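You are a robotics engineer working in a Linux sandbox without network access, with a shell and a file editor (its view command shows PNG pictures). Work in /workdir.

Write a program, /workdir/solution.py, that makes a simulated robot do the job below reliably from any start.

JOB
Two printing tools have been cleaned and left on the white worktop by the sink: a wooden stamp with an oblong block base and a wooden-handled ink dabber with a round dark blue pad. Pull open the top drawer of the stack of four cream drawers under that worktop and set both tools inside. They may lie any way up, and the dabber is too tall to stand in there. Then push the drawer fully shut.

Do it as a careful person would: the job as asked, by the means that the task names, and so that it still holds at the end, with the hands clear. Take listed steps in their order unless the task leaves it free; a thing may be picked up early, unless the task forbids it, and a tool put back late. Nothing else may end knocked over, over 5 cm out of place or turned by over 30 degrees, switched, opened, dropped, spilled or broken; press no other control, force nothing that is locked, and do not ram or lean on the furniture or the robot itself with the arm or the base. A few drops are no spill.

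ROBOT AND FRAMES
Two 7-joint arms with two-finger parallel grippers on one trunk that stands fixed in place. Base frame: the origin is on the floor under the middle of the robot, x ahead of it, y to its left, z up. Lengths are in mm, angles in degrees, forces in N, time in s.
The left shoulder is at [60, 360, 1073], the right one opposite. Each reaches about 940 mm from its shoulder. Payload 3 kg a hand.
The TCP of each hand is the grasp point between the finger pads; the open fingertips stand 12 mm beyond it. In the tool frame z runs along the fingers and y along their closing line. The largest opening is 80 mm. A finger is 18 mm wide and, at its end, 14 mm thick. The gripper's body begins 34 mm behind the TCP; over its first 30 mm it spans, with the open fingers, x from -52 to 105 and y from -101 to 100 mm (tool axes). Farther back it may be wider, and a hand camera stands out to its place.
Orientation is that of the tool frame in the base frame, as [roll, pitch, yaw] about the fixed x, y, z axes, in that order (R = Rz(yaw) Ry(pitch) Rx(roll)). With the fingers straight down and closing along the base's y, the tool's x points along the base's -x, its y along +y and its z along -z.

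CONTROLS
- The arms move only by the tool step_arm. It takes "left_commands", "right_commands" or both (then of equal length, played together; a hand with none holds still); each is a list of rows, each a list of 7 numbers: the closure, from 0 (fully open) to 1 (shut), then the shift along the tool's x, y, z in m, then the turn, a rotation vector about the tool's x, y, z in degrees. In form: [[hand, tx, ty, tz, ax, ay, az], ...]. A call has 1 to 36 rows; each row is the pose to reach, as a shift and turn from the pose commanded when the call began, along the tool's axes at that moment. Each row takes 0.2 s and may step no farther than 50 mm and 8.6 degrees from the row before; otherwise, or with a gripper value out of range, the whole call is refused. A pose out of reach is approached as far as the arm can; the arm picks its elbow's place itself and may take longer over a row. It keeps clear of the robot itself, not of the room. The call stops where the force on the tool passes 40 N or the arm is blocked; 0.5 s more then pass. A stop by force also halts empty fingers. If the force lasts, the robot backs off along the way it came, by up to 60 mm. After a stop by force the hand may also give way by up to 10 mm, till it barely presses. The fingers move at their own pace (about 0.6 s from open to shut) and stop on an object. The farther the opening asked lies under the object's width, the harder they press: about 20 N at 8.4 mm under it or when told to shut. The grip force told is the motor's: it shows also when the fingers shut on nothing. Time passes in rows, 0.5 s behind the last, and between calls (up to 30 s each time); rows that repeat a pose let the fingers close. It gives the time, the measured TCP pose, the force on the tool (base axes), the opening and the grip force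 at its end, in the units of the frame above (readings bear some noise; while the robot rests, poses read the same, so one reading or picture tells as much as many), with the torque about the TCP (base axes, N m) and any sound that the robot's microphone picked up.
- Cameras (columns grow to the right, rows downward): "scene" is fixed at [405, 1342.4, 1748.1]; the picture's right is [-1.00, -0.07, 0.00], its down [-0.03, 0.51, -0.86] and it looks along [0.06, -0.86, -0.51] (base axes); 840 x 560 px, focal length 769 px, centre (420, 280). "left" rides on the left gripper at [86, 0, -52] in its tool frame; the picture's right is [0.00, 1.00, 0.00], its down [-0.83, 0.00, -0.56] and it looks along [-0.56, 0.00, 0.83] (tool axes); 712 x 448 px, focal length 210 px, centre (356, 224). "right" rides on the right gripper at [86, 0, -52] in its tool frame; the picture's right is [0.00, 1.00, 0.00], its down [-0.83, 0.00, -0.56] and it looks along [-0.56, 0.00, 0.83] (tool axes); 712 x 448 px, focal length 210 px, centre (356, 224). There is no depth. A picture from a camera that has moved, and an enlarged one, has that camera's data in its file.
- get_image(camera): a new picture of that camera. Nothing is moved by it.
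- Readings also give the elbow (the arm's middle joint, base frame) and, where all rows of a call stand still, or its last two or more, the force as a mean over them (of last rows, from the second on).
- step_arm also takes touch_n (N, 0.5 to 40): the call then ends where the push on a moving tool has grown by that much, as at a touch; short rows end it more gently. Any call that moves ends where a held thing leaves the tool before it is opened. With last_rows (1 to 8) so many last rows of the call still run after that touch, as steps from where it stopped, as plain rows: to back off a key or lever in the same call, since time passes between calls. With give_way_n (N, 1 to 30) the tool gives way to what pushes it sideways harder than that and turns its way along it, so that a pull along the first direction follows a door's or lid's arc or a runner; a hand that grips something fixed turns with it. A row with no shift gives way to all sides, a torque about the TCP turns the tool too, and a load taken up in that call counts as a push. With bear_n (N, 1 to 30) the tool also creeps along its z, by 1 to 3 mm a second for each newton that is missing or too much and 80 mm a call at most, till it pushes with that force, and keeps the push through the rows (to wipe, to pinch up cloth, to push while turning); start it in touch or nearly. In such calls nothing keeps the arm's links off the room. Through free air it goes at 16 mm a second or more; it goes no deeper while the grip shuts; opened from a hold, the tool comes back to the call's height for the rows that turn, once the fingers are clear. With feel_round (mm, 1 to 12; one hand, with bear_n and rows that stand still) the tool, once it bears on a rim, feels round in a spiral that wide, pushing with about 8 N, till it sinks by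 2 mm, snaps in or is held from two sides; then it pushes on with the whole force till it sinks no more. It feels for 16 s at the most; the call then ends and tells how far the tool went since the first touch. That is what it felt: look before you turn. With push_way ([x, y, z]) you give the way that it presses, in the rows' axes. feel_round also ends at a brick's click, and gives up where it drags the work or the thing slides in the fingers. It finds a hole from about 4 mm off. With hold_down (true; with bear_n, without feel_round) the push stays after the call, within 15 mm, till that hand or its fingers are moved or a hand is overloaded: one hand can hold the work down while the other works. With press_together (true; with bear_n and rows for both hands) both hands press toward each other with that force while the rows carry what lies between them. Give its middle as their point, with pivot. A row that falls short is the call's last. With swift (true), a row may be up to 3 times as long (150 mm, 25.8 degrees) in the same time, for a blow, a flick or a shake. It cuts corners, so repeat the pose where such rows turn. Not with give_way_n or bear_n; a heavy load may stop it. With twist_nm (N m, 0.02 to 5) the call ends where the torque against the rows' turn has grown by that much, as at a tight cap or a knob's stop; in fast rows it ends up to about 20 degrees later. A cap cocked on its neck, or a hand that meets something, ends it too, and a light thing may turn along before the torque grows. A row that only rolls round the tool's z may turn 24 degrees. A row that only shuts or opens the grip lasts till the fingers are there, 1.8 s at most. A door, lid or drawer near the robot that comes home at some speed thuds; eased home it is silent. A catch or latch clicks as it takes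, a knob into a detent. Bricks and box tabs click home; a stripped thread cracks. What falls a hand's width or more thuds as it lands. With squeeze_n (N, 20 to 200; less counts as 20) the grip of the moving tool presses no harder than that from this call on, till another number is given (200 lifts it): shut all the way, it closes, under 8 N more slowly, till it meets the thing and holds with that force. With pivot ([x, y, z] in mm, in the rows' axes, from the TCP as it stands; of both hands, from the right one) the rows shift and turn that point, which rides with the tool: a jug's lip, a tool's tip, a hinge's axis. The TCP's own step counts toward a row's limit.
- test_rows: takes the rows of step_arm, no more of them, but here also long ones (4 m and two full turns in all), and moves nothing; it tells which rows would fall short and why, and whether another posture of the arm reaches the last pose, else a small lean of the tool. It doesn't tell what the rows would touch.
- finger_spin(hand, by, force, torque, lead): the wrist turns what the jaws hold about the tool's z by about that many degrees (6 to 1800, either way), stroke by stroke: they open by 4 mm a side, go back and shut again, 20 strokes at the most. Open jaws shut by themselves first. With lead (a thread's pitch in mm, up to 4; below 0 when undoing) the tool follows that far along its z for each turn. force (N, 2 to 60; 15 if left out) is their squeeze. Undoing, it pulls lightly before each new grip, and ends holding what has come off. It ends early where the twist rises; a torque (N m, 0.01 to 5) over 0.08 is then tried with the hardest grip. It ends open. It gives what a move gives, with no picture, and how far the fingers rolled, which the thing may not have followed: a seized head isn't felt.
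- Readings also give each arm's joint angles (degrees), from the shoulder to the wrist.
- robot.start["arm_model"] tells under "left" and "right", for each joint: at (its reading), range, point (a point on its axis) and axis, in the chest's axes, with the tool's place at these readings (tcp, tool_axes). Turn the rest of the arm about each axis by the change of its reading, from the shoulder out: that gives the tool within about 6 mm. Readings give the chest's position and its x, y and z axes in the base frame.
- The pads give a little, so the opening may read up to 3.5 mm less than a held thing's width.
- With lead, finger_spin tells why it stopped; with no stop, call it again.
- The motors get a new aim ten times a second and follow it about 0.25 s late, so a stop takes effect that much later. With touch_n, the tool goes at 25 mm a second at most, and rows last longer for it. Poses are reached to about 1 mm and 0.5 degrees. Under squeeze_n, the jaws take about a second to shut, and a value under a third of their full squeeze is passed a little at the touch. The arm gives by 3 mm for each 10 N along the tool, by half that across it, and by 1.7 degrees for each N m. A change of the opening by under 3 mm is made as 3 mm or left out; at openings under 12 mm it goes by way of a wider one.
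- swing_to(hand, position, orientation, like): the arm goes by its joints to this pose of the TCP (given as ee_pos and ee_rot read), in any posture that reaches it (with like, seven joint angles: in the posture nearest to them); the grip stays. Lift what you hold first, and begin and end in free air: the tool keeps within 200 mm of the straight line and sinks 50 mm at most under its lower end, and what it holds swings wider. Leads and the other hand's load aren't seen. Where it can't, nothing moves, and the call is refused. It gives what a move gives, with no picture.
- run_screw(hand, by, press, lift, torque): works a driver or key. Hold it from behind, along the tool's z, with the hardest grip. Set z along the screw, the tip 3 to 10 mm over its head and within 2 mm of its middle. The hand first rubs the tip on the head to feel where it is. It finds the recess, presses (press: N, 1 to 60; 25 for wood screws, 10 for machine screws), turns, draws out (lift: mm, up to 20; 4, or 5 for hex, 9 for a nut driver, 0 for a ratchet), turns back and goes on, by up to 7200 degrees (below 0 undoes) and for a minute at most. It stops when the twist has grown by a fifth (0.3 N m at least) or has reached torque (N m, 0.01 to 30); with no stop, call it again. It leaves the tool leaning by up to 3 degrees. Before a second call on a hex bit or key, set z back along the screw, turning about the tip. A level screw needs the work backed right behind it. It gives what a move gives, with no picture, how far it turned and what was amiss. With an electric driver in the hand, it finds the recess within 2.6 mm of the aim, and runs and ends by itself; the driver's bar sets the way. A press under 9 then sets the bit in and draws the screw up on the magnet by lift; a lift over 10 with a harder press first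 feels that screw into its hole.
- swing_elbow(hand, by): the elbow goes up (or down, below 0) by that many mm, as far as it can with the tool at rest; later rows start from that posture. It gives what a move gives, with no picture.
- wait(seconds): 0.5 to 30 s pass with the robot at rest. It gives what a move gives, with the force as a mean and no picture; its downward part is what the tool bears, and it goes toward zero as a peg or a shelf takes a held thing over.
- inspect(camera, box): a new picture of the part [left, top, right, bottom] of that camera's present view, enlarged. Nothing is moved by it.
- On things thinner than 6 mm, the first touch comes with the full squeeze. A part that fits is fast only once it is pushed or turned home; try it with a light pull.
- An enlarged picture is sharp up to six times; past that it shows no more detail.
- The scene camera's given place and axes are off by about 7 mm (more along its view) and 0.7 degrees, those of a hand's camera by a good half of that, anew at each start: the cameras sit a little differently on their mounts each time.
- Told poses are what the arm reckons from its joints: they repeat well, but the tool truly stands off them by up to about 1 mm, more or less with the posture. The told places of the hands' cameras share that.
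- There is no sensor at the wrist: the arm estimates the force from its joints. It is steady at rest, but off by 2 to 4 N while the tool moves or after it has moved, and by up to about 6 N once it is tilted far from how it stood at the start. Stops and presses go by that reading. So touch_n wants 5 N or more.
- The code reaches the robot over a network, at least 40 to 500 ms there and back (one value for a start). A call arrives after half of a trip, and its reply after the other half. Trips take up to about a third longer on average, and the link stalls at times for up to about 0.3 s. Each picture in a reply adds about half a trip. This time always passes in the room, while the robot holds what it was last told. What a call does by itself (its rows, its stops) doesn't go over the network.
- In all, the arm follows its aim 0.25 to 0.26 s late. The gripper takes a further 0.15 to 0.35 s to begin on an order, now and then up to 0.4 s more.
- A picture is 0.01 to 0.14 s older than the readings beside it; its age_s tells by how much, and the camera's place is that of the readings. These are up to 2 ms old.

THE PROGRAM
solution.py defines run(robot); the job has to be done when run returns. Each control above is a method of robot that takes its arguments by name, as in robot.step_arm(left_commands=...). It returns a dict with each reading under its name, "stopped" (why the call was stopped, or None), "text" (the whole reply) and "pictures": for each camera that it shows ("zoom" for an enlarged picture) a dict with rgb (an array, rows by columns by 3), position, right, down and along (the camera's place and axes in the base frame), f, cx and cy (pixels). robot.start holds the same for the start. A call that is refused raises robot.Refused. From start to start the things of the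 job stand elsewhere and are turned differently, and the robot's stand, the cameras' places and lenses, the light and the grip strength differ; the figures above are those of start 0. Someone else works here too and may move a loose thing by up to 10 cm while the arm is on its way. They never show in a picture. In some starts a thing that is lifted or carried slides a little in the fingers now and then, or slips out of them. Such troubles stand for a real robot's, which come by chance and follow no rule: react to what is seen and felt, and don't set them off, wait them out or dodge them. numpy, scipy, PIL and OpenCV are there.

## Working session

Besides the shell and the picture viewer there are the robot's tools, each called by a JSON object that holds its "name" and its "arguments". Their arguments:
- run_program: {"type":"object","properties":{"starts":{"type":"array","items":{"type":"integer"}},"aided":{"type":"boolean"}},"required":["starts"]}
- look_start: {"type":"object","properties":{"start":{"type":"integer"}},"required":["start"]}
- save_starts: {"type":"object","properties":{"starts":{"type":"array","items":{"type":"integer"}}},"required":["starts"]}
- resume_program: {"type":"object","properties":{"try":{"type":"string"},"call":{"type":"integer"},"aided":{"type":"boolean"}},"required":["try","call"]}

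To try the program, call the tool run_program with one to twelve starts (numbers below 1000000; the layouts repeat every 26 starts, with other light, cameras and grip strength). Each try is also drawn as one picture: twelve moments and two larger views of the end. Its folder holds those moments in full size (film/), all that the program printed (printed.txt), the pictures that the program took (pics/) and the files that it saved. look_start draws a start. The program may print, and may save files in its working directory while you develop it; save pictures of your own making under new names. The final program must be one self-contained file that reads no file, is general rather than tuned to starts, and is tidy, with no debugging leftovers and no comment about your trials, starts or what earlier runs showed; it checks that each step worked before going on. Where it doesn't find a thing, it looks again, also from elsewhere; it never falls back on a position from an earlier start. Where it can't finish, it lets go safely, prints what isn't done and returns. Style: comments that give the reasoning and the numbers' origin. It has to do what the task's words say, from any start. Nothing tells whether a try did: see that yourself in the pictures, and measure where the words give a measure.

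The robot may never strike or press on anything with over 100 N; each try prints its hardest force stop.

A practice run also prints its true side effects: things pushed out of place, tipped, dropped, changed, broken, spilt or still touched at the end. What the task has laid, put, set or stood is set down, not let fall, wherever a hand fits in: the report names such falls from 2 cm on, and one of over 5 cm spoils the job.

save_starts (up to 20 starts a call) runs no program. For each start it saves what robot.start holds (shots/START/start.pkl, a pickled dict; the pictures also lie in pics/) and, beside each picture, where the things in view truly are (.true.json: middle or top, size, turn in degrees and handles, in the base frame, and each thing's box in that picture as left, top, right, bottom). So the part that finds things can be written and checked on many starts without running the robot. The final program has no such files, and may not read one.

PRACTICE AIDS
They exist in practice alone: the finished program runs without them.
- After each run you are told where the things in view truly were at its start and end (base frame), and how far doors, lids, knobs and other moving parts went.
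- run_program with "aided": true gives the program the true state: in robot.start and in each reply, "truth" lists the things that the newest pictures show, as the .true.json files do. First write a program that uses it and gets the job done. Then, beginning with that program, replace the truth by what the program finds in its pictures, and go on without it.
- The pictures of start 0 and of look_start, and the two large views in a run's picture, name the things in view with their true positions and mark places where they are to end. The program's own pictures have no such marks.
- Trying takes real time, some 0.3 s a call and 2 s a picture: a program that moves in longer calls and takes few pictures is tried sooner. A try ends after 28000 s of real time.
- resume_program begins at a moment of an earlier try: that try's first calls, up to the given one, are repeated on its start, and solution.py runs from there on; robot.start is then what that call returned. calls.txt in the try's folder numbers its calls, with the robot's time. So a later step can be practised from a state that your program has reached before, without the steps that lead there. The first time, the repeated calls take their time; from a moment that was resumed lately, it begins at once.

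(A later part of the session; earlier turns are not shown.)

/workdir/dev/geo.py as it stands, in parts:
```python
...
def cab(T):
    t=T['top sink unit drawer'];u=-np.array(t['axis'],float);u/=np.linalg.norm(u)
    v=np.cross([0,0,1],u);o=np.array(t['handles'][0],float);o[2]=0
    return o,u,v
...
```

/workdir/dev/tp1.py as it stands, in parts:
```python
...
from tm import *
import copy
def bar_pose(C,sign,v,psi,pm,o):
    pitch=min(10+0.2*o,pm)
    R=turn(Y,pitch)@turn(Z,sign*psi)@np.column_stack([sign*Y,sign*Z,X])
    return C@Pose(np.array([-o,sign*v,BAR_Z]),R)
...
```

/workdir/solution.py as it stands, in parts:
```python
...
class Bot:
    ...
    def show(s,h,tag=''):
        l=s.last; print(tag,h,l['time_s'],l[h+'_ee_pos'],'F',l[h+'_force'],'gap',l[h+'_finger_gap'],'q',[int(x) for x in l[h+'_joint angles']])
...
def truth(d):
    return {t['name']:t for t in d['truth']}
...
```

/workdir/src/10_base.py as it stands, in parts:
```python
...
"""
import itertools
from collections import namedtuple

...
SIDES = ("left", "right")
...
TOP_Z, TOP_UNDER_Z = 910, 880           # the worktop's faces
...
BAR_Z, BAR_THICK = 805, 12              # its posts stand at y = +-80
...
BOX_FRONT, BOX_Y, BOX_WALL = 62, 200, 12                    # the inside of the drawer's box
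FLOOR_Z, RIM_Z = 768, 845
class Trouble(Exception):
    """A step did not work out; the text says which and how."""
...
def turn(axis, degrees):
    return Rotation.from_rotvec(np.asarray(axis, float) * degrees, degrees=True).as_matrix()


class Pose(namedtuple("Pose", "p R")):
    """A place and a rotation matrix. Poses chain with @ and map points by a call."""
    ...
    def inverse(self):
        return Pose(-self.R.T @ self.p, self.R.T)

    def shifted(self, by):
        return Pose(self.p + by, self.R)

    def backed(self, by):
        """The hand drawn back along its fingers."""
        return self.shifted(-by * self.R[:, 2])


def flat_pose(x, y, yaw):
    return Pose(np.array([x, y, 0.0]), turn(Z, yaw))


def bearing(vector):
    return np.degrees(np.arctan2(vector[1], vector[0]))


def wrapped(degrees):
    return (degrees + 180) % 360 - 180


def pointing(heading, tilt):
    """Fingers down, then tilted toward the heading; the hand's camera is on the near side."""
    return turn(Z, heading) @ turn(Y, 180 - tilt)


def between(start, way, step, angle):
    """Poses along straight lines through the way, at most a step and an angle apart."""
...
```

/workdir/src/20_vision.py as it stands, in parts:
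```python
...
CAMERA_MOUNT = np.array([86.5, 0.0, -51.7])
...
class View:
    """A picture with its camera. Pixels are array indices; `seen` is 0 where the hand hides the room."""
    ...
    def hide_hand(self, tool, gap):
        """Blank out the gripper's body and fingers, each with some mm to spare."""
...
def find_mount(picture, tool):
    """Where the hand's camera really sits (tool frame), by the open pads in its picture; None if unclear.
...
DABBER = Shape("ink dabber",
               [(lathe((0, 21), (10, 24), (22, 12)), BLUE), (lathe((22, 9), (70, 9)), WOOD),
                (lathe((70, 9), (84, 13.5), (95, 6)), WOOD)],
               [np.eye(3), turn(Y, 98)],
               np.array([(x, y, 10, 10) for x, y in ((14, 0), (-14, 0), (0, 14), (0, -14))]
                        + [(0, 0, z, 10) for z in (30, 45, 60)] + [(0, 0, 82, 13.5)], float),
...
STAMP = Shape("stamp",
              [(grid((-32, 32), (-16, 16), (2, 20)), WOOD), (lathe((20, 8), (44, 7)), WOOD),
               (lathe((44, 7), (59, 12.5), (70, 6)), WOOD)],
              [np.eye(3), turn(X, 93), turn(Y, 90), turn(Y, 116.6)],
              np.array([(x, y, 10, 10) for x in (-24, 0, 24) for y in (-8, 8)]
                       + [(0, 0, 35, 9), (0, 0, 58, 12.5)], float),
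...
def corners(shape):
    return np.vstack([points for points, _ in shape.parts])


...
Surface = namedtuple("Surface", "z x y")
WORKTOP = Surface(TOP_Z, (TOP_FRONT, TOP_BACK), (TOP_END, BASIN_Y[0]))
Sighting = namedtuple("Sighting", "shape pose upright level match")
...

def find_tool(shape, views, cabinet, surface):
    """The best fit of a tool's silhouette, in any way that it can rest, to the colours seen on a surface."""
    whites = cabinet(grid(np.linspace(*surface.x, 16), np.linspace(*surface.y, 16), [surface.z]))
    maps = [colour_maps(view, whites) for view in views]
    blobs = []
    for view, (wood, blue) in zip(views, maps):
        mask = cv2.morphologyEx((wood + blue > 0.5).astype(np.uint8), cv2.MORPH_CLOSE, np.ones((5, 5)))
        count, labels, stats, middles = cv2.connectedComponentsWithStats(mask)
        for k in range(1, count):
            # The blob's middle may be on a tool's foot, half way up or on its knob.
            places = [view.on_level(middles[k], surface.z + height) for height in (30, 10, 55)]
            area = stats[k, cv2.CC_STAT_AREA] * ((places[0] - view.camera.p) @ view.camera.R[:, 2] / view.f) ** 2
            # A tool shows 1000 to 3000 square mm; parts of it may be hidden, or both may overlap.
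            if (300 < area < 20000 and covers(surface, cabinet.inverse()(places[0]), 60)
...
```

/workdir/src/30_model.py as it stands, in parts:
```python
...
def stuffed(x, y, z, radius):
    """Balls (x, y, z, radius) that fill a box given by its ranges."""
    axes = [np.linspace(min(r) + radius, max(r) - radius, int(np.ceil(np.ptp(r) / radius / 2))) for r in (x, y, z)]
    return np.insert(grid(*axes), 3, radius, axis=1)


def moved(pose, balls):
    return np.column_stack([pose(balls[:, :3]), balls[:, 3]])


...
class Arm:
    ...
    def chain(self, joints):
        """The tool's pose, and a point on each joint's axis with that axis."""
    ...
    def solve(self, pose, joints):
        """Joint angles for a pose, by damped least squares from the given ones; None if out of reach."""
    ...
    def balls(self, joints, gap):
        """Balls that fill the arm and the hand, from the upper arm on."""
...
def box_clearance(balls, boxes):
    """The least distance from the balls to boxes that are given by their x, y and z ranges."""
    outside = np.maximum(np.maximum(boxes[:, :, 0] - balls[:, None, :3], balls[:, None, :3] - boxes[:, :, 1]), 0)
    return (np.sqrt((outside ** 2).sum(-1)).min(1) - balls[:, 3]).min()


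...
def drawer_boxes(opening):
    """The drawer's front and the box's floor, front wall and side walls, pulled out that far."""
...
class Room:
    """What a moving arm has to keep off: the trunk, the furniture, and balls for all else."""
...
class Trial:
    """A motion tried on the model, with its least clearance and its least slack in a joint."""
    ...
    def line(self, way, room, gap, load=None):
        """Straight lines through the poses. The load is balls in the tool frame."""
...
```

```bash
cd /workdir; cat > src/40_hand.py <<'E'
# ---------------------------------------------------------------------------------- the hands

OPEN = 80


class Hand:
    """One arm of the real robot. Rows count from the commanded pose, so that is kept as `aim`."""

    def __init__(self, robot, side):
        self.robot, self.side, self.arm = robot, side, Arm(robot.start, side)
        self.sign = 1 if side == "left" else -1
        self.read(robot.start)
        self.aim, self.closure, self.mount, self.home = self.pose, 0.0, None, self.joints

    def read(self, reply):
        rotation = Rotation.from_euler("xyz", reply[f"{self.side}_ee_rot"], degrees=True).as_matrix()
        self.pose = Pose(np.array(reply[f"{self.side}_ee_pos"], float), rotation)
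        self.joints, self.gap = np.array(reply[f"{self.side}_joint angles"], float), reply[f"{self.side}_finger_gap"]

    def trial(self):
        return Trial(self.arm, self.joints)

    def rows(self, poses):
        steps = [self.aim.inverse() @ pose for pose in poses]
        rows = [np.r_[self.closure, s.p / 1000, Rotation.from_matrix(s.R).as_rotvec(degrees=True)].tolist() for s in steps]
        return {f"{self.side}_commands": rows}

    def reaches(self, way):
        """Whether the robot itself finds the way within reach and clear of its body."""
        reply = self.robot.test_rows(**self.rows(between(self.aim, way, 45, 8)[:36]))
        return not re.search(r"fall short: row", reply["text"])

    def play(self, poses, **options):
        """Run rows. True if they ended at the touch asked for; any other early end is trouble."""
        for k in range(0, len(poses), 36):
            reply = self.robot.step_arm(**self.rows(poses[k:k + 36]), **options)
            self.read(reply)
            self.aim = poses[k:k + 36][-1]
            if reply["stopped"] or "out of reach" in reply["text"]:
                self.aim = self.pose
                if "as much as was asked" in (reply["stopped"] or ""):
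                    return True
                raise Trouble(f"the {self.side} hand stopped early: {reply['stopped'] or 'out of reach'}")
        return False

    def move(self, way, step=35):
        """Straight lines; a row's rest at each corner keeps the arm from cutting it."""
        poses = []
        for start, end in zip([self.aim, *way], way):
            poses += between(start, [end], step, 7) + [end]
        self.play(poses)

    def feel(self, way, force):
        """Go slowly till the push has grown by that force. True if it has."""
        return self.play(between(self.aim, way, 4, 2), touch_n=force)

    def set_gap(self, gap):
        """Open the fingers that far; at 0 they hold with 40 N, which wood and steel bear well."""
        self.closure = 1 - gap / OPEN
        self.play([self.aim] * 3, squeeze_n=40)

    def holds(self, thick):
        """The pads give by up to 3.5 mm, and a handle's thickness varies along it."""
        return self.closure == 1 and thick - 9 < self.gap < thick + 10

    def swing(self, joints):
        pose = self.arm.chain(joints)[0]
        orientation = Rotation.from_matrix(pose.R).as_euler("xyz", degrees=True)
        reply = self.robot.swing_to(hand=self.side, position=pose.p.tolist(), orientation=orientation.tolist(), like=joints.tolist())
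        self.read(reply)
        self.aim = self.pose
        if reply["stopped"] or np.linalg.norm(self.pose.p - pose.p) > 20:
            raise Trouble(f"the {self.side} arm did not finish its swing: {reply['stopped']}")

    def look(self, picture=None):
        if picture is None:
            picture = self.robot.get_image(camera=self.side)["pictures"][self.side]
        if self.mount is None and self.gap > OPEN - 2:
            self.mount = find_mount(picture, self.pose)
        view = View(picture, self.pose(CAMERA_MOUNT if self.mount is None else self.mount))
        view.hide_hand(self.pose, self.gap)
        return view


E
cat > src/50_job.py <<'E'
# ------------------------------------------------------------------------------------ the job

CRUISE_Z = 1120         # a hand this high, camera and all, passes over the standing tools
WANTED_OPENING = 300    # leaves room to lean the hand while it lays the dabber down
LEAST_OPENING = 230     # below this the hand no longer fits between worktop and drawer front
BAR_GAP = 40            # the fingers' opening round the bar
# Joint angles from which the search for a posture at the bar starts: elbow up, wrist flipped,
# since only then can the fingers point level so far below the shoulder.
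BAR_POSTURES = np.array([(45, 45, 5, 115, -135, 70, 70), (25, 50, 35, 115, -135, 90, 60)], float)

# How a hand takes the bar: its place along the bar, its slant to the side and its last pitch.
BarGrip = namedtuple("BarGrip", "hand along slant pitch")


def best_of(plans):
    """The plan with the highest merit, of (merit, plan) pairs; None if there is none."""
    return max(plans, key=lambda pair: pair[0], default=(0, None))[1]


def raised(pose, z):
    return pose.shifted(max(z - pose.p[2], 0) * Z)


class Job:
    def __init__(self, robot):
        self.robot = robot
        self.hands = [Hand(robot, side) for side in SIDES]
        self.cabinet, self.opening, self.bar_grip, self.gate = None, 0, None, None
        self.tools = {}         # the latest sighting of each tool, by name
        self.drawer_shut = True

    # The room and the ways through it.

    def room(self, hand, opening=None, without=None, other_at=None):
        """The room as a hand meets it: the other arm at home, and both with the tools padded."""
        other = self.hands[hand is self.hands[0]]
        things = [other.arm.balls(other.home if other_at is None else other_at, OPEN) + (0, 0, 0, 10)]
        things += [moved(seen.pose, seen.shape.balls) + (0, 0, 0, 6) for seen in self.tools.values() if seen.shape is not without]
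        return Room(self.cabinet, self.opening if opening is None else opening, np.vstack(things))

    def facing(self, x, y, z, tilt, heading=0):
        return self.cabinet @ Pose(np.array([x, y, z], float), pointing(heading, tilt))

    def choose_homes(self):
        """Park each arm high and near its own shoulder, out of the other's way."""
        for hand in self.hands:
            room = self.room(hand, other_at=self.hands[hand is self.hands[0]].joints)
            ways = [[Pose(np.array([x, hand.sign * y, 1280.0]), pointing(0, 0))] for x in (330, 290) for y in (400, 340, 280)]
            trials = [(hand.trial().line(way, room, OPEN), way) for way in ways]
            way = best_of((trial.merit, way) for trial, way in trials if trial)
            if way is None:
                raise Trouble(f"no free way to park the {hand.side} arm")
            hand.move(way)
            hand.home = hand.joints

    def send_home(self, hand):
        if np.abs(hand.joints - hand.home).max() < 10:
            return
        hand.move([raised(hand.aim, CRUISE_Z)])
        if hand.trial().swing(hand.home, self.room(hand), OPEN):
            hand.swing(hand.home)
        else:
            hand.move([raised(hand.aim, 1200), hand.arm.chain(hand.home)[0]])

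    def take_turn(self, hand):
        self.send_home(self.hands[hand is self.hands[0]])

    # Looking.

    def view_from(self, poses):
        """A picture from the easiest of those poses, by either hand; a hand that is out goes on."""
        trials = [(hand.trial().line([pose], self.room(hand), OPEN), hand, pose) for hand in self.hands for pose in poses]
        plan = best_of((trial.merit - np.linalg.norm(pose.p - hand.pose.p) / 100, (hand, pose)) for trial, hand, pose in trials if trial)
        if plan is None:
            return None
        hand, pose = plan
        self.take_turn(hand)
        hand.move([pose])
        return hand.look()

    def worktop_views(self):
        """Pictures of the worktop from over its front: from the middle, then from each side."""
        for y in (30, -110, 170):
            view = self.view_from([self.facing(x, y, 1170, tilt) for x, tilt in ((100, 5), (100, 20), (40, 15))])
            if view:
                yield view

    def drawer_views(self):
        for y in (0, -90, 90):
            view = self.view_from([self.facing(x, y, CRUISE_Z, tilt) for x, tilt in ((-90, -10), (-110, 0))])
            if view:
                yield view

    def drawer_floor(self):
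        return Surface(FLOOR_Z, (BOX_FRONT - self.opening, 60), (-BOX_Y, BOX_Y))

    def search(self, shapes, views, surface):
        """Look for tools on a surface, from one place after the other. Returns those not seen."""
        for view in views:
            for shape in shapes:
                seen = find_tool(shape, [view], self.cabinet, surface)
                if seen:
                    self.tools[shape.name] = seen
                    shapes = [other for other in shapes if other is not shape]
            if not shapes:
                break
        return shapes

    def find_the_cabinet(self):
        views = [hand.look(self.robot.start["pictures"][hand.side]) for hand in self.hands]
        self.cabinet = find_cabinet(views)
        # Straight up and then back is free wherever the hands start, and widens their view.
        for shift in (80 * Z, -80 * X):
            if self.cabinet is None:
                for hand in self.hands:
                    hand.move([hand.aim.shifted(shift)])
                views += [hand.look() for hand in self.hands]
                self.cabinet = find_cabinet(views)
        if self.cabinet is None:
            raise Trouble("the worktop was not found")
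        self.choose_homes()
        # From over the worktop its edge stands against the floor, and the tools are in view.
        closer = list(itertools.islice(self.worktop_views(), 1))
        self.cabinet = find_cabinet(views + closer * 2) or self.cabinet
        unseen = self.search([DABBER, STAMP], itertools.chain(closer, self.worktop_views()), WORKTOP)
        if len(unseen) == 2:
            raise Trouble("neither tool was found on the worktop")

    # The drawer.

    def bar_pose(self, grip, opening):
        """The hand on the bar, a finger above and one below, its camera to the arm's own side.

        It starts nearly level, under the worktop's edge, and rolls up round the bar on the way
        out, which lifts it over the robot's platform; past 44 degrees it would meet the front."""
        sign = grip.hand.sign
        level = turn(Z, sign * grip.slant) @ np.column_stack([sign * Y, sign * Z, X])
        pitch = np.clip(10 + opening / 5, 10, grip.pitch)
        return self.cabinet @ Pose(np.array([-opening, sign * grip.along, BAR_Z]), turn(Y, pitch) @ level)

    def way_off_bar(self, grip, opening):
        """From the bar back, up past the drawer's front and to the gate, where the arm may swing."""
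        clear = self.bar_pose(grip, opening).backed(55)
        return [clear, raised(clear, 1010), self.bar_pose(grip, 140).shifted(290 * Z)]

    def plan_pull(self):
        """The grip that opens the drawer widest, the joints at its gate and that opening."""
        plans = []
        for hand, along, slant, pitch, posture in itertools.product(self.hands, (-40, 0, 40), (0, -10), (30, 44), BAR_POSTURES):
            grip, shut = BarGrip(hand, along, slant, pitch), self.room(hand, 0)
            joints = hand.arm.solve(self.bar_pose(grip, 0), posture)
            if joints is None:
                continue
            entry = Trial(hand.arm, joints).line(self.way_off_bar(grip, 0), shut, BAR_GAP)
            gate = entry.joints
            if not entry.swing(hand.home, shut, BAR_GAP):
                continue
            pull = Trial(hand.arm, joints)
            for opening in range(20, WANTED_OPENING + 1, 20):
                room = self.room(hand, opening)
                if not pull.line([self.bar_pose(grip, opening)], room, BAR_THICK):
                    break
                if opening >= LEAST_OPENING:
                    leave = copy.copy(pull).line(self.way_off_bar(grip, opening), room, BAR_GAP).swing(hand.home, room, BAR_GAP)
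                    if leave and box_clearance(moved(self.cabinet, stuffed(*drawer_boxes(opening)[0], 9)), TRUNK) > 15:
                        plans.append((opening / 2 + entry.merit + leave.merit - abs(along) / 20, (grip, gate, opening)))
        return best_of(plans)

    def take_bar(self):
        grip, hand = self.bar_grip, self.bar_grip.hand
        for each in self.hands:
            self.send_home(each)
        hand.set_gap(BAR_GAP)
        hand.swing(self.gate)
        hand.move(self.way_off_bar(grip, self.opening)[::-1])
        # The pads are 18 mm long, so a bar that they miss lies at least 12 mm farther in.
        for deeper in (0, 12, 12):
            self.opening -= deeper
            if hand.feel([self.bar_pose(grip, self.opening)], 10):
                break
            hand.set_gap(0)
            if hand.holds(BAR_THICK):
                return
            hand.set_gap(BAR_GAP)
        raise Trouble("the drawer's bar was not caught")

    def leave_bar(self):
        hand = self.bar_grip.hand
        hand.set_gap(BAR_GAP)
        way = self.way_off_bar(self.bar_grip, self.opening)
        hand.move(way[:1], step=15)
        hand.move(way[1:])
        hand.swing(hand.home)
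        hand.set_gap(OPEN)

    def slide_drawer(self, opening, force):
        """Move the held bar toward an opening. True if something stopped it."""
        hand = self.bar_grip.hand
        way = [self.bar_pose(self.bar_grip, o) for o in np.linspace(self.opening, opening, 7)[1:]]
        try:
            return hand.feel(way, force)
        finally:
            self.opening = -self.cabinet.inverse()(hand.pose.p)[0]

    def open_drawer(self):
        plan = self.plan_pull()
        if plan is None:
            raise Trouble("the drawer cannot come out far enough from where the robot stands")
        self.bar_grip, self.gate, wanted = plan
        hand = self.bar_grip.hand
        try:
            self.take_bar()
            self.shut_at = self.opening
            self.drawer_shut = False
            # The robot keeps its own distance from its platform, so ask how far it will go.
            while wanted > LEAST_OPENING and not hand.reaches([self.bar_pose(self.bar_grip, o) for o in np.linspace(0, wanted, 7)]
                                                              + self.way_off_bar(self.bar_grip, wanted)[:2]):
                wanted -= 10
            # The runners take 5 N; three times that means something is in the way.
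            self.slide_drawer(wanted, 15)
            if self.opening < LEAST_OPENING - 5 or not hand.holds(BAR_THICK):
                raise Trouble(f"the drawer came out only {self.opening:.0f} mm")
        finally:
            self.leave_bar()

    def shut_drawer(self):
        try:
            self.take_bar()
            # Aim 4 mm past shut: the stop is then felt, and the arm gives that much.
            self.slide_drawer(self.shut_at - 6, 15)
            self.drawer_shut = self.opening < self.shut_at + 2
        finally:
            self.leave_bar()
        if not self.drawer_shut:
            raise Trouble(f"the drawer stopped {self.opening - self.shut_at:.0f} mm short of shut")

    # The tools.

    def grasps(self, seen):
        """Hand poses that take a tool by its handle with the fingers side by side, and their costs."""
        hold, ahead = seen.pose(seen.shape.hold * Z), bearing(self.cabinet.R[:, 0])
        if not seen.upright:
            # The fingertips stand 12 mm beyond the grasp point and have to clear the surface.
            hold[2] = max(hold[2], seen.level + 17)
            headings, tilts = bearing(seen.pose.R[:, 2]) + np.array([0, 180]), (0, 15, -15, 30, -30, 45)
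        else:
            # Held at a slant, the dabber is laid down by a turn of the wrist; past 45 degrees
            # the camera would graze the worktop.
            headings, tilts = ahead + np.array([0, -15, 15, -30, 30, -50, 50]), (45,) if seen.shape is DABBER else (15, 30, 45, 0)
        return [(abs(wrapped(heading - ahead)) / 15 + k, Pose(hold, pointing(heading, tilt)))
                for heading in headings for k, tilt in enumerate(tilts)]

    def way_to_grasp(self, grasp):
        """A hover, the place from which to look again, and the grasp."""
        near = grasp.backed(100)
        return [raised(near, CRUISE_Z - 30), near, grasp]

    def plan_grasp(self, seen):
        plans = []
        for hand in self.hands:
            room = self.room(hand, without=seen.shape)
            for cost, grasp in self.grasps(seen):
                trial = hand.trial().line(self.way_to_grasp(grasp) + [grasp.shifted(110 * Z)], room, OPEN)
                if trial:
                    plans.append((trial.merit - cost - np.linalg.norm(grasp.p - hand.arm.points[1]) / 100, (trial.merit - cost, hand, grasp)))
        return best_of(plans)

    def follow(self, hand, seen, grasp, limit):
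        """Look at a tool again. Returns the new sighting and the grasp shifted along with it."""
        surface = WORKTOP if seen.level == TOP_Z else self.drawer_floor()
        again = find_tool(seen.shape, [hand.look()], self.cabinet, surface, seen)
        if again is None or again.upright != seen.upright:
            raise Trouble(f"the {seen.shape.name} is no longer as it was seen")
        self.tools[seen.shape.name] = again
        shift = again.pose(seen.shape.hold * Z) - seen.pose(seen.shape.hold * Z)
        if np.linalg.norm(shift) > limit or again.pose.R[:, 2] @ seen.pose.R[:, 2] < np.cos(np.radians(20)):
            raise Trouble(f"the {seen.shape.name} is {np.linalg.norm(shift):.0f} mm from where it was seen")
        return again, grasp.shifted(shift * (1, 1, 0))

    def pick(self, hand, seen, grasp):
        """Take a tool, looking again on the way in, as someone may have moved it. Returns its pose in the hand."""
        hand.move(self.way_to_grasp(grasp)[:2])
        seen, grasp = self.follow(hand, seen, grasp, 20)
        hand.move([grasp.backed(60), grasp], step=15)
        seen, grasp = self.follow(hand, seen, grasp, 15)
        hand.move([grasp], step=5)
        hand.set_gap(0)
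        if not hand.holds(seen.shape.thick):
            raise Trouble(f"the fingers missed the {seen.shape.name}")
        held = hand.pose.inverse() @ seen.pose
        return held.shifted(-held(seen.shape.hold * Z)[1] * Y)

    def plan_setting(self, hand, shape, held, lay):
        """The way to a free place on the drawer's floor, and the pose in which to let go there."""
        room = self.room(hand, without=shape)
        load, points = moved(held, shape.balls), held(corners(shape))
        now = np.degrees(np.arctan2(-hand.aim.R[2, 0], -hand.aim.R[2, 2]))
        plans = []
        for tilt, heading, x, y in itertools.product((-35, -25, -15, -5) if lay else (now,), (0,) if lay else (0, 180),
                                                     range(-30, 100 - int(self.opening), -15), (-85, 85)):
            height = -(points @ pointing(0, tilt)[2]).min()
            touch = self.facing(x, y, FLOOR_Z + height, tilt, heading)
            # Pressed down from there the dabber turns in the fingers about its pad's rim, so the
            # hand keeps its distance from that rim; 19 mm up, the handle is as good as lying.
            reach = np.sqrt(shape.hold ** 2 + 21 ** 2 - height ** 2)
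            end = self.facing(x + 54 - reach, y, FLOOR_Z + 19, tilt) if lay else touch
            near = touch.shifted(18 * Z)
            clearance = min(room.clearance(moved(end, HAND)), room.clearance(moved(near, load)), 15)
            if clearance > 3:
                plans.append((clearance - (tilt / 3 if lay else heading / 90) + x / 200, near, end))
        for _, near, end in sorted(plans, key=lambda plan: -plan[0])[:12]:
            for lift in (35, 115):
                up = raised(hand.aim, TOP_Z + lift - (points @ hand.aim.R[2]).min())
                over = raised(near, up.p[2])
                way = [up, Pose(over.p, up.R if not lay else self.cabinet.R @ pointing(0, now)), over, near]
                trial = Trial(hand.arm, hand.arm.solve(up, hand.joints) if True else None)
                if trial.joints is not None and trial.line(way[1:], room, shape.thick, load).line([end], room, shape.thick + 24):
                    return way, end
        return None

    def stow(self, hand, seen, grasp):
        shape, lay = seen.shape, seen.shape is DABBER and seen.upright
        self.take_turn(hand)
        try:
            held = self.pick(hand, seen, grasp)
            plan = self.plan_setting(hand, shape, held, lay)
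            if plan is None:
                raise Trouble(f"no way was found to set the {shape.name} into the drawer")
            way, end = plan
            hand.move(way[:1], step=12)
            hand.move(way[1:], step=20)
            if not hand.holds(shape.thick):
                raise Trouble(f"the {shape.name} slipped out of the fingers")
            hand.feel([end] if lay else [end.shifted(-8 * Z)], 8)
            hand.set_gap(min(hand.gap + 24, OPEN))
        finally:
            if hand.closure == 1:
                hand.set_gap(50)
            hand.move([hand.aim.shifted(50 * Z)], step=15)
            hand.move([raised(hand.aim, CRUISE_Z)])
            hand.set_gap(OPEN)

    def stowed(self, shape):
        seen = self.tools.get(shape.name)
        return seen is not None and seen.level == FLOOR_Z and not (shape is DABBER and seen.upright)

    def stow_tools(self):
        for _ in range(8):
            left = [seen for seen in self.tools.values() if not self.stowed(seen.shape)]
            plans = [(plan[0] + 3 * (seen.shape is STAMP), (plan[1], seen, plan[2])) for seen in left for plan in [self.plan_grasp(seen)] if plan]
            if not plans:
                break
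            hand, seen, grasp = best_of(plans)
            try:
                self.stow(hand, seen, grasp)
                places = [(self.drawer_views, self.drawer_floor()), (self.worktop_views, WORKTOP)]
            except Trouble as trouble:
                print(f"Trying again: {trouble}.")
                places = [(self.worktop_views, WORKTOP), (self.drawer_views, self.drawer_floor())]
            del self.tools[seen.shape.name]
            unseen = [seen.shape]
            for views, surface in places:
                unseen = unseen and self.search(unseen, views(), surface)


def run(robot):
    job = Job(robot)
    job.find_the_cabinet()
    job.open_drawer()
    job.stow_tools()
    job.shut_drawer()
E
python - <<'E'
p='/workdir/src/10_base.py';s=open(p).read()
s=s.replace("import itertools\n","import copy\nimport itertools\nimport re\n");open(p,'w').write(s)
p='/workdir/src/20_vision.py';s=open(p).read()
s=s.replace('''def find_tool(shape, views, cabinet, surface):''','''def find_tool(shape, views, cabinet, surface, before=None):''')
s=s.replace('''    blobs = []
''','''    blobs = [[before.pose(corners(shape)[:, 2].max() / 2 * Z)]] if before else []
''')
s=s.replace("58, 25)","54, 25)")
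open(p,'w').write(s)
E
cat > dev/tail.py <<'E'


# ---- development instrumentation
import time as _time, pickle as _pickle, traceback as _tb
np.set_printoptions(precision=1, suppress=True, linewidth=200)
class _Spy:
    def __init__(s, r): s.r = r; s.start = r.start; s.Refused = r.Refused; s.n = 0; s.truth = {}; s.note(r.start)
    def note(s, rep):
        for t in rep.get('truth', []) or []: s.truth[t['name']] = t
    def __getattr__(s, name):
        f = getattr(s.r, name)
        def g(**kw):
            rep = f(**kw); s.n += 1; s.note(rep)
            h = kw.get('hand') or kw.get('camera') or ('left' if 'left_commands' in kw else 'right')
            notes = [l for l in rep['text'].split('\n') if l.strip() and not l.startswith(('left_', 'right_', 'time_s', 'chest', 'stops so far')) and 'joints allow' not in l]
            if f'{h}_ee_pos' in rep and name != 'get_image':
                p = np.array(rep[f'{h}_ee_pos']); c = _JOB.cabinet.inverse()(p) if _JOB and _JOB.cabinet else p
                print(f'  #{s.n} {rep["time_s"]} {name} {h[0]} c{c} F{rep[h+"_force"]} gap {rep[h+"_finger_gap"]} q{[int(x) for x in rep[h+"_joint angles"]]}', {k: v for k, v in kw.items() if k == "touch_n"} or '', *notes)
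            else: print(f'  #{s.n} {name} {h}', *(notes if name != 'get_image' else []))
            return rep
        return g
_JOB = None; _SPY = None
_init = Job.__init__
def _ji(s, robot):
    global _JOB
    _init(s, robot); _JOB = s
Job.__init__ = _ji
def _wrap(cls, name, show=None):
    f = getattr(cls, name)
    def g(s, *a, **k):
        t = _time.time(); r = f(s, *a, **k)
        print(f'> {name} {_time.time()-t:.1f}s', show(s, r) if show else ''); return r
    setattr(cls, name, g)
def _hp(s, P): 
    c = s.cabinet.inverse() @ P
    return f'{c.p} head {bearing(np.cross(c.R[:,1],Z)):.0f} tilt {np.degrees(np.arctan2(-c.R[2,0],-c.R[2,2])):.0f}'
_wrap(Job, 'plan_pull', lambda s, r: r and (r[0].hand.side, r[0][1:], r[1], r[2]))
_wrap(Job, 'plan_grasp', lambda s, r: r and (round(r[0], 1), r[1].side, _hp(s, r[2])))
_wrap(Job, 'plan_setting', lambda s, r: r and (_hp(s, r[0][0]), _hp(s, r[0][-1]), _hp(s, r[1])))
_ft = find_tool; _k = [0]
def find_tool(shape, views, cabinet, surface, *a):
    r = _ft(shape, views, cabinet, surface, *a); _k[0] += 1
    _pickle.dump(dict(shape=shape.name, views=[dict(rgb=v.rgb.astype(np.uint8), seen=v.seen.astype(np.uint8), p=v.camera.p, R=v.camera.R, f=v.f, centre=v.centre) for v in views], cab=tuple(cabinet), surface=tuple(surface), before=[(tuple(b.pose), b.upright, b.level) for b in a if b], truth=_SPY.truth), open(f'ft{_k[0]:02d}.pkl', 'wb'))
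    t = _SPY.truth.get('ink dabber' if shape is DABBER else 'thank you stamp')
    mid = r and r.pose(corners(shape)[:, 2].max() / 2 * Z)
    print(f'> find{_k[0]} {shape.name} z{surface.z}:', r and f'c{cabinet.inverse()(mid)} up {r.upright} m {r.match:.2f}', r and t and f'err {mid - t["centre"]} tilt {t["tilt"]}' or '')
    return r
_fc = find_cabinet
def find_cabinet(views):
    r = _fc(views); t = _SPY.truth.get('top sink unit drawer')
    print('> cabinet', r and (r.p, round(bearing(r.R[:, 0]), 2)), r and t and f'true bar at {r.inverse()(t["handles"][0])}'); return r
_run = run
def run(robot):
    global _SPY
    _SPY = _Spy(robot)
    try: _run(_SPY)
    except Exception: print(_tb.format_exc())
E
cat > build.sh <<'E'
#!/bin/sh
cd /workdir; cat src/*.py > solution.py; [ "$1" = final ] || cat dev/tail.py >> solution.py; python -m py_compile solution.py
E
chmod +x build.sh; ./build.sh
cat > dev/tp2.py <<'E'
import sys,time,glob; sys.path.insert(0,'dev')
import geo
exec(''.join(open(f).read() for f in sorted(glob.glob('src/*.py'))))
np.set_printoptions(precision=0,suppress=True,linewidth=200)
class Fake: pass
def hp(s, P): 
    c = s.cabinet.inverse() @ P
    return f'{c.p} h{bearing(np.cross(c.R[:,1],Z)):.0f} t{np.degrees(np.arctan2(-c.R[2,0],-c.R[2,2])):.0f}'
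def fmove(self,way,step=0):
    for p in between(self.aim,way,25,10):
        q=self.arm.solve(p,self.joints); assert q is not None; self.joints=q
    self.aim=self.pose=way[-1]
Hand.move=fmove
def fswing(self,q): self.joints=q;self.aim=self.pose=self.arm.chain(q)[0]
Hand.swing=fswing
def setup(s):
    d,T=geo.load(s);o,u,vv=geo.cab(T);r=Fake();r.start=d;j=Job(r);j.cabinet=flat_pose(o[0],o[1],bearing(u))
    for sh,n in ((DABBER,'ink dabber'),(STAMP,'thank you stamp')):
        j.tools[sh.name]=Sighting(sh,flat_pose(*T[n]['centre'][:2],T[n]['yaw']).shifted(910*Z),True,910,1)
    return j
if __name__=='__main__':
  for s in map(int,sys.argv[1:]):
    j=setup(s);t=time.time()
    j.choose_homes();print(s,'homes',[h.aim.p for h in j.hands],end=' ')
    p=j.plan_pull();print(p and (p[0].hand.side,p[0][1:],p[1],p[2]),f'{time.time()-t:.1f}s')
    j.opening=p[2] if p else 280
    left=dict(j.tools)
    while left:
        t=time.time()
        plans=[(pl[0]+3*(se.shape is STAMP),(pl[1],se,pl[2],pl[0])) for se in left.values() for pl in [j.plan_grasp(se)] if pl]
        if not plans: print('    NO GRASP');break
        hand,se,g,m=best_of(plans);hand.move(j.way_to_grasp(g));held=g.inverse()@se.pose
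        pl=j.plan_setting(hand,se.shape,held,se.shape is DABBER)
        print('    ',se.shape.name,hand.side,round(m),hp(j,g),'->',pl and (round(pl[0][0].p[2]-g.p[2]),hp(j,pl[0][-1]),hp(j,pl[1])),f'{time.time()-t:.1f}s',flush=True)
        del left[se.shape.name]
        if pl: j.tools[se.shape.name]=Sighting(se.shape,pl[1]@held,True,768,1)
        hand.swing(hand.home)
E
(python dev/tp2.py $(seq 0 12) > dev/o1.txt 2>&1 &  python dev/tp2.py $(seq 13 25) > dev/o2.txt 2>&1; wait); cat dev/o1.txt dev/o2.txt | sed 's/array//g'
```

```text
0 homes [([ 330.,  400., 1280.]), ([ 330., -340., 1280.])] ('right', (0, 0, 44), ([ -1.,   0.,  64., 124., -67.,  50.,  16.]), 300) 4.0s
     stamp left 25 [193. -17. 964.] h0 t15 -> (33, '[-60. -85. 838.] h0 t15', '[-60. -85. 820.] h0 t15') 1.9s
     ink dabber right 24 [ 320. -165.  968.] h0 t45 -> (35, '[-165.   85.  818.] h0 t-35', '[-164.   85.  787.] h0 t-35') 0.5s
1 homes [([ 330.,  400., 1280.]), ([ 330., -400., 1280.])] ('right', (0, 0, 30), ([ 42.,  -2.,  13., 129., -81.,  46.,  24.]), 300) 5.5s
     stamp left 24 [242.   7. 964.] h0 t30 -> (33, '[-45. -85. 838.] h0 t30', '[-45. -85. 820.] h0 t30') 2.0s
     ink dabber right 25 [  79. -162.  968.] h0 t45 -> (35, '[-165.   85.  818.] h0 t-35', '[-164.   85.  787.] h0 t-35') 0.5s
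2 homes [([ 330.,  400., 1280.]), ([ 330., -400., 1280.])] ('left', (0, 0, 44), ([  5., -11.,  52., 133., -60.,  40.,  12.]), 300) 4.8s
     stamp right 25 [132.  -7. 964.] h0 t15 -> (33, '[-60. -85. 838.] h0 t15', '[-60. -85. 820.] h0 t15') 1.9s
     ink dabber right 24 [ 221. -220.  968.] h0 t45 -> (35, '[-165.   85.  818.] h0 t-35', '[-164.   85.  787.] h0 t-35') 0.5s
3 homes [([ 330.,  400., 1280.]), ([ 330., -400., 1280.])] ('left', (0, 0, 44), ([  5., -11.,  52., 133., -60.,  40.,  12.]), 300) 4.6s
     stamp right 25 [152.  60. 964.] h0 t15 -> (33, '[-60. -85. 838.] h0 t15', '[-60. -85. 820.] h0 t15') 1.9s
     ink dabber right 24 [ 45. -87. 968.] h-15 t45 -> (35, '[-165.   85.  818.] h0 t-35', '[-164.   85.  787.] h0 t-35') 0.4s
4 homes [([ 330.,  400., 1280.]), ([ 330., -340., 1280.])] ('right', (0, 0, 44), ([ 12., -18.,  50., 138., -53.,  41.,  11.]), 300) 3.8s
     stamp left 25 [ 29.  56. 964.] h0 t15 -> (33, '[-60. -85. 838.] h0 t15', '[-60. -85. 820.] h0 t15') 1.7s
     ink dabber left 25 [  26. -211.  968.] h0 t45 -> (35, '[-165.  -85.  833.] h0 t-15', '[-151.  -85.  787.] h0 t-15') 0.7s
5 homes [([ 330.,  400., 1280.]), ([ 330., -400., 1280.])] ('left', (0, 0, 44), ([ 11., -17.,  51., 137., -53.,  41.,  12.]), 300) 3.9s
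     stamp left 25 [ 27. 193. 964.] h0 t15 -> (33, '[-60. -85. 838.] h0 t15', '[-60. -85. 820.] h0 t15') 2.0s
     ink dabber right 24 [170. -52. 968.] h0 t45 -> (115, '[-165.   85.  818.] h0 t-35', '[-164.   85.  787.] h0 t-35') 0.5s
6 homes [([ 330.,  400., 1280.]), ([ 330., -400., 1280.])] ('right', (0, 0, 44), ([ 20., -25.,  39., 146., -52.,  36.,   9.]), 300) 4.4s
     stamp right 25 [ 234. -103.  964.] h0 t15 -> (33, '[-60. -85. 838.] h0 t15', '[-60. -85. 820.] h0 t15') 2.1s
     ink dabber right 23 [ 120. -230.  968.] h-15 t45 -> (35, '[-165.   85.  818.] h0 t-35', '[-164.   85.  787.] h0 t-35') 0.5s
7 homes [([ 330.,  400., 1280.]), ([ 330., -400., 1280.])] ('left', (0, 0, 44), ([ 12., -19.,  41., 141., -58.,  33.,   9.]), 300) 5.8s
     stamp right 25 [257. -30. 964.] h0 t15 -> (33, '[-60. -85. 838.] h0 t15', '[-60. -85. 820.] h0 t15') 2.1s
     ink dabber right 24 [ 304. -117.  968.] h0 t45 -> (35, '[-165.   85.  818.] h0 t-35', '[-164.   85.  787.] h0 t-35') 0.5s
8 homes [([ 330.,  400., 1280.]), ([ 330., -400., 1280.])] ('right', (0, 0, 44), ([ 20., -25.,  39., 146., -52.,  36.,   8.]), 300) 4.3s
     stamp left 25 [ 69. 159. 964.] h0 t15 -> (33, '[-60. -85. 838.] h0 t15', '[-60. -85. 820.] h0 t15') 1.9s
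     ink dabber right 24 [191. -45. 968.] h0 t45 -> (115, '[-165.   85.  818.] h0 t-35', '[-164.   85.  787.] h0 t-35') 0.5s
9 homes [([ 330.,  400., 1280.]), ([ 330., -400., 1280.])] ('left', (0, 0, 44), ([ -1.,  -7.,  67., 127., -59.,  49.,  16.]), 300) 3.2s
     stamp left 25 [206. 138. 964.] h0 t15 -> (33, '[-60. -85. 838.] h0 t15', '[-60. -85. 820.] h0 t15') 2.0s
     ink dabber right 24 [ 316. -163.  968.] h0 t45 -> (115, '[-165.   85.  818.] h0 t-35', '[-164.   85.  787.] h0 t-35') 0.5s
10 homes [([ 330.,  400., 1280.]), ([ 330., -340., 1280.])] ('right', (0, 0, 44), ([ 12., -18.,  50., 138., -53.,  41.,  11.]), 300) 3.8s
     stamp right 24 [ 27. -80. 964.] h-15 t15 -> (33, '[-60. -85. 838.] h0 t15', '[-60. -85. 820.] h0 t15') 1.7s
     ink dabber right 24 [  49. -166.  968.] h0 t45 -> (35, '[-165.   85.  818.] h0 t-35', '[-164.   85.  787.] h0 t-35') 0.4s
11 homes [([ 330.,  400., 1280.]), ([ 330., -400., 1280.])] ('left', (0, 0, 44), ([  5.,  19.,  68., 113., -78.,  67.,  19.]), 300) 3.6s
     ink dabber left 24 [244. 188. 968.] h0 t45 -> (35, '[-165.  -85.  818.] h0 t-35', '[-164.  -85.  787.] h0 t-35') 1.9s
     stamp left 18 [331. 216. 964.] h0 t45 -> None 1.8s
12 homes [([ 330.,  400., 1280.]), ([ 330., -400., 1280.])] ('left', (0, 0, 44), ([ 12., -19.,  41., 141., -58.,  33.,   9.]), 300) 5.3s
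     stamp left 25 [ 31. 129. 964.] h0 t15 -> (33, '[-60. -85. 838.] h0 t15', '[-60. -85. 820.] h0 t15') 1.9s
     ink dabber right 24 [121.   7. 968.] h0 t45 -> (35, '[-165.   85.  818.] h0 t-35', '[-164.   85.  787.] h0 t-35') 0.4s
13 homes [([ 330.,  400., 1280.]), ([ 330., -400., 1280.])] ('left', (0, 0, 44), ([ -1.,  -7.,  67., 127., -59.,  49.,  16.]), 300) 3.1s
     stamp left 24 [357. 231. 964.] h0 t30 -> (33, '[-45. -85. 838.] h0 t30', '[-45. -85. 820.] h0 t30') 1.9s
     ink dabber right 23 [247. -43. 968.] h-15 t45 -> (35, '[-165.   85.  818.] h0 t-35', '[-164.   85.  787.] h0 t-35') 0.5s
14 homes [([ 330.,  400., 1280.]), ([ 330., -400., 1280.])] ('right', (0, 0, 44), ([ 20., -25.,  39., 146., -52.,  36.,   9.]), 300) 4.6s
     stamp left 25 [142. 126. 964.] h0 t15 -> (33, '[-60. -85. 838.] h0 t15', '[-60. -85. 820.] h0 t15') 2.1s
     ink dabber left 24 [179. -46. 968.] h0 t45 -> (115, '[-165.   85.  818.] h0 t-35', '[-164.   85.  787.] h0 t-35') 0.5s
15 homes [([ 330.,  400., 1280.]), ([ 330., -400., 1280.])] None 0.9s
     stamp right 25 [216. 127. 964.] h-0 t15 -> None 2.2s
     ink dabber right 24 [347.  21. 968.] h-0 t45 -> None 0.6s
16 homes [([ 330.,  400., 1280.]), ([ 330., -400., 1280.])] ('left', (0, 0, 44), ([  5., -11.,  52., 133., -60.,  40.,  12.]), 300) 4.8s
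     stamp left 22 [264.  84. 964.] h-30 t30 -> (33, '[-45. -85. 838.] h0 t30', '[-45. -85. 820.] h0 t30') 1.9s
     ink dabber right 24 [243. -23. 968.] h0 t45 -> (35, '[-165.   85.  818.] h0 t-35', '[-164.   85.  787.] h0 t-35') 0.5s
17 homes [([ 330.,  400., 1280.]), ([ 330., -400., 1280.])] ('left', (0, 0, 30), ([ 42.,   5.,  18., 120., -79.,  51.,  23.]), 300) 4.5s
     stamp left 25 [122. 202. 964.] h0 t15 -> (33, '[-60. -85. 838.] h0 t15', '[-60. -85. 820.] h0 t15') 2.0s
     ink dabber right 24 [146. -85. 968.] h0 t45 -> (35, '[-165.   85.  818.] h0 t-35', '[-164.   85.  787.] h0 t-35') 0.5s
18 homes [([ 330.,  400., 1280.]), ([ 330., -400., 1280.])] None 1.0s
     stamp right 25 [198. 124. 964.] h-0 t15 -> (113, '[-60.  85. 838.] h-0 t15', '[-60.  85. 820.] h-0 t15') 1.7s
     ink dabber right 18 [ 244. -139.  968.] h-30 t45 -> None 0.4s
19 homes [([ 330.,  400., 1280.]), ([ 330., -400., 1280.])] ('left', (0, 0, 44), ([ 11., -17.,  51., 137., -53.,  41.,  12.]), 300) 3.8s
     stamp left 25 [ 87. 181. 964.] h0 t15 -> (33, '[-60. -85. 838.] h0 t15', '[-60. -85. 820.] h0 t15') 1.9s
     ink dabber right 24 [149. -56. 968.] h0 t45 -> (35, '[-165.   85.  818.] h0 t-35', '[-164.   85.  787.] h0 t-35') 0.5s
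20 homes [([ 330.,  400., 1280.]), ([ 330., -400., 1280.])] None 0.8s
     stamp right 24 [162. 218. 964.] h15 t15 -> None 1.9s
     ink dabber right 21 [ 99. 115. 968.] h-15 t45 -> (115, '[-135.   85.  826.] h-0 t-25', '[-128.   85.  787.] h-0 t-25') 0.4s
21 homes [([ 330.,  400., 1280.]), ([ 330., -400., 1280.])] ('left', (0, 0, 30), ([  5., -12.,  44., 136., -78.,  36.,  23.]), 300) 6.2s
     stamp left 25 [194.  60. 964.] h0 t15 -> (113, '[-60. -85. 838.] h0 t15', '[-60. -85. 820.] h0 t15') 1.8s
     ink dabber right 25 [103.  -4. 968.] h0 t45 -> (35, '[-165.   85.  818.] h0 t-35', '[-164.   85.  787.] h0 t-35') 0.5s
22 homes [([ 330.,  400., 1280.]), ([ 330., -400., 1280.])] ('left', (0, 0, 44), ([  5., -11.,  52., 133., -60.,  40.,  12.]), 300) 4.7s
     stamp right 25 [ 48. -33. 964.] h0 t15 -> (33, '[-60. -85. 838.] h0 t15', '[-60. -85. 820.] h0 t15') 1.8s
     ink dabber right 23 [  68. -221.  968.] h-30 t45 -> (35, '[-165.   85.  818.] h0 t-35', '[-164.   85.  787.] h0 t-35') 0.4s
23 homes [([ 330.,  400., 1280.]), ([ 330., -400., 1280.])] ('left', (0, 0, 30), ([ 42.,   5.,  18., 120., -79.,  51.,  23.]), 300) 4.6s
     stamp left 25 [197. 274. 964.] h0 t15 -> (33, '[-60. -85. 838.] h0 t15', '[-60. -85. 820.] h0 t15') 2.1s
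     ink dabber right 24 [163. -36. 968.] h0 t45 -> (35, '[-165.   85.  818.] h0 t-35', '[-164.   85.  787.] h0 t-35') 0.5s
24 homes [([ 330.,  400., 1280.]), ([ 330., -400., 1280.])] ('right', (0, 0, 44), ([ 20., -25.,  39., 146., -52.,  36.,   9.]), 300) 4.3s
     stamp left 25 [232.  67. 964.] h0 t15 -> (33, '[-60. -85. 838.] h0 t15', '[-60. -85. 820.] h0 t15') 2.0s
     ink dabber right 24 [ 207. -135.  968.] h0 t45 -> (115, '[-165.   85.  818.] h0 t-35', '[-164.   85.  787.] h0 t-35') 0.5s
25 homes [([ 330.,  400., 1280.]), ([ 330., -400., 1280.])] ('left', (0, 0, 30), ([ 37.,  -5.,  13., 130., -61.,  76.,  33.]), 300) 3.4s
     stamp left 25 [ 40.  94. 964.] h0 t15 -> (33, '[-60. -85. 838.] h0 t15', '[-60. -85. 820.] h0 t15') 1.8s
     ink dabber right 25 [  84. -224.  968.] h0 t45 -> (35, '[-165.   85.  818.] h0 t-35', '[-164.   85.  787.] h0 t-35') 0.5s
```

{"name": "run_program", "arguments": {"starts": [0], "aided": true}}

```text
start 0: the program ran to its end; ended at 174 s after 59 calls; force stops 0; side effects: none; picture: runs/009_start0/film.png
truly, at the start (base frame, mm): top sink unit drawer middle [788.0, 123.0, 788.0], slid to 0.0 (shut 0.0, open 455.0); thank you stamp middle [745.0, 106.0, 945.0], turned 147.0 degrees; ink dabber middle [872.0, -42.0, 957.0], turned 164.0 degrees
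truly, at the end (base frame, mm): top sink unit drawer middle [788.0, 123.0, 788.0], slid to -0.0 (shut 0.0, open 455.0); thank you stamp middle [780.0, 40.0, 802.0], turned 147.0 degrees; ink dabber middle [947.0, -81.0, 957.0], turned 165.0 degrees
truly, parts that move: top sink unit drawer slides from 0 (shut) to 455 (open) mm: 0 at the start, 0 to 295.3 on the way, -0 at the end; second sink unit drawer slides from 0 (shut) to 455 (open) mm: 0 at the start, 0 to 0 on the way, 0 at the end; third sink unit drawer slides from 0 (shut) to 455 (open) mm: 0 at the start, 0 to 0 on the way, 0 at the end
p_arm r c[ 257.8 -146.5 1039. ] F[0.1, 1.0, -0.2] gap 79.7 q[22, 39, 7, 77, -55, 41, 78] 
  #39 get_image right
> find6 ink dabber z910: c[ 403.4 -207.   957.5] up True m 0.80 err [ 6.  -2.7  0.5] tilt 0
  #40 118.8 step_arm r c[ 257.6 -146.6 1089.6] F[0.0, 1.6, -1.7] gap 79.7 q[21, 36, 9, 75, -52, 44, 73] 
  #41 120.0 step_arm r c[ 257.1 -147.3 1120.2] F[-0.9, 0.7, -0.4] gap 79.7 q[21, 35, 9, 73, -50, 47, 70] 
  #42 121.4 step_arm r c[ 257.  -147.1 1119.8] F[-1.1, 0.8, -0.4] gap 79.7 q[21, 35, 9, 73, -50, 47, 70] 
Trying again: the ink dabber is 88 mm from where it was seen.
  #43 123.8 step_arm r c[ 100.7   30.7 1171.2] F[-0.5, -0.2, 0.1] gap 79.7 q[31, 39, 22, 52, -30, 77, 51] 
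  #44 get_image right
> find7 ink dabber z910: c[ 398.2 -207.5  957.5] up True m 0.66 err [ 0.8 -3.2  0.5] tilt 0
> plan_grasp 0.3s None
  #45 125.8 step_arm r c[ 100.9   30.3 1171.2] F[-0.4, -0.3, 0.1] gap 79.7 q[31, 39, 22, 52, -30, 77, 51] 
  #46 129.3 swing_to r c[-219.5 -464.6 1279.7] F[0.5, 0.4, 0.5] gap 79.7 q[13, -49, -5, 129, -3, 99, 9] 
  #47 131.3 step_arm r c[-219.4 -464.7 1279.6] F[0.5, 0.3, 0.3] gap 39.8 q[13, -49, -5, 129, -3, 99, 9] 
  #48 134.2 swing_to r c[-140.1    0.4 1095.2] F[-0.8, 1.1, 0.9] gap 39.8 q[5, 0, 58, 123, -66, 51, 16] 
  #49 138.1 step_arm r c[-335.6   -1.   842.4] F[-1.3, 1.0, -0.7] gap 39.8 q[30, 33, 55, 132, -88, 71, 57] 
  #50 141.7 step_arm r c[-295.9   -0.2  804.5] F[-1.5, 0.8, 0.6] gap 39.8 q[30, 39, 49, 129, -95, 69, 57] {'touch_n': 10}
  #51 143.5 step_arm r c[-294.2   -0.5  806.1] F[-0.1, -0.1, 4.2] gap 11.9 q[30, 38, 49, 129, -95, 69, 57] 
  #52 151.5 step_arm r c[-158.3   -0.1  805.5] F[-6.3, -0.8, 3.1] gap 11.9 q[24, 40, 41, 122, -105, 63, 50] {'touch_n': 15}
  #53 159.5 step_arm r c[-18.4   0.2 804.4] F[-6.9, -0.7, -0.1] gap 11.9 q[31, 49, 28, 109, -126, 77, 57] {'touch_n': 15}
  #54 161.5 step_arm r c[  3.3  -0.  804.2] F[-9.2, -1.3, 0.5] gap 11.7 q[32, 51, 25, 106, -129, 78, 58] {'touch_n': 15} heard: click
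  #55 164.1 step_arm r c[  3.3  -0.  804.2] F[-2.5, 2.9, 0.7] gap 39.8 q[32, 51, 25, 106, -129, 78, 58] 
  #56 165.9 step_arm r c[-50.3   0.8 814.7] F[-0.5, 2.0, -1.1] gap 39.8 q[34, 48, 28, 113, -125, 83, 60] 
  #57 169.3 step_arm r c[-140.2    0.2 1094.8] F[-1.0, 0.8, -0.1] gap 39.8 q[20, 0, 42, 124, -66, 49, 15] 
  #58 171.7 swing_to r c[-219.7 -464.6 1279.5] F[0.7, -0.4, -1.1] gap 39.8 q[13, -49, -4, 129, -3, 99, 9] 
  #59 173.5 step_arm r c[-219.4 -464.6 1279.4] F[-0.2, -0.3, -0.5] gap 79.7 q[13, -48, -4, 129, -3, 99, 9]
```

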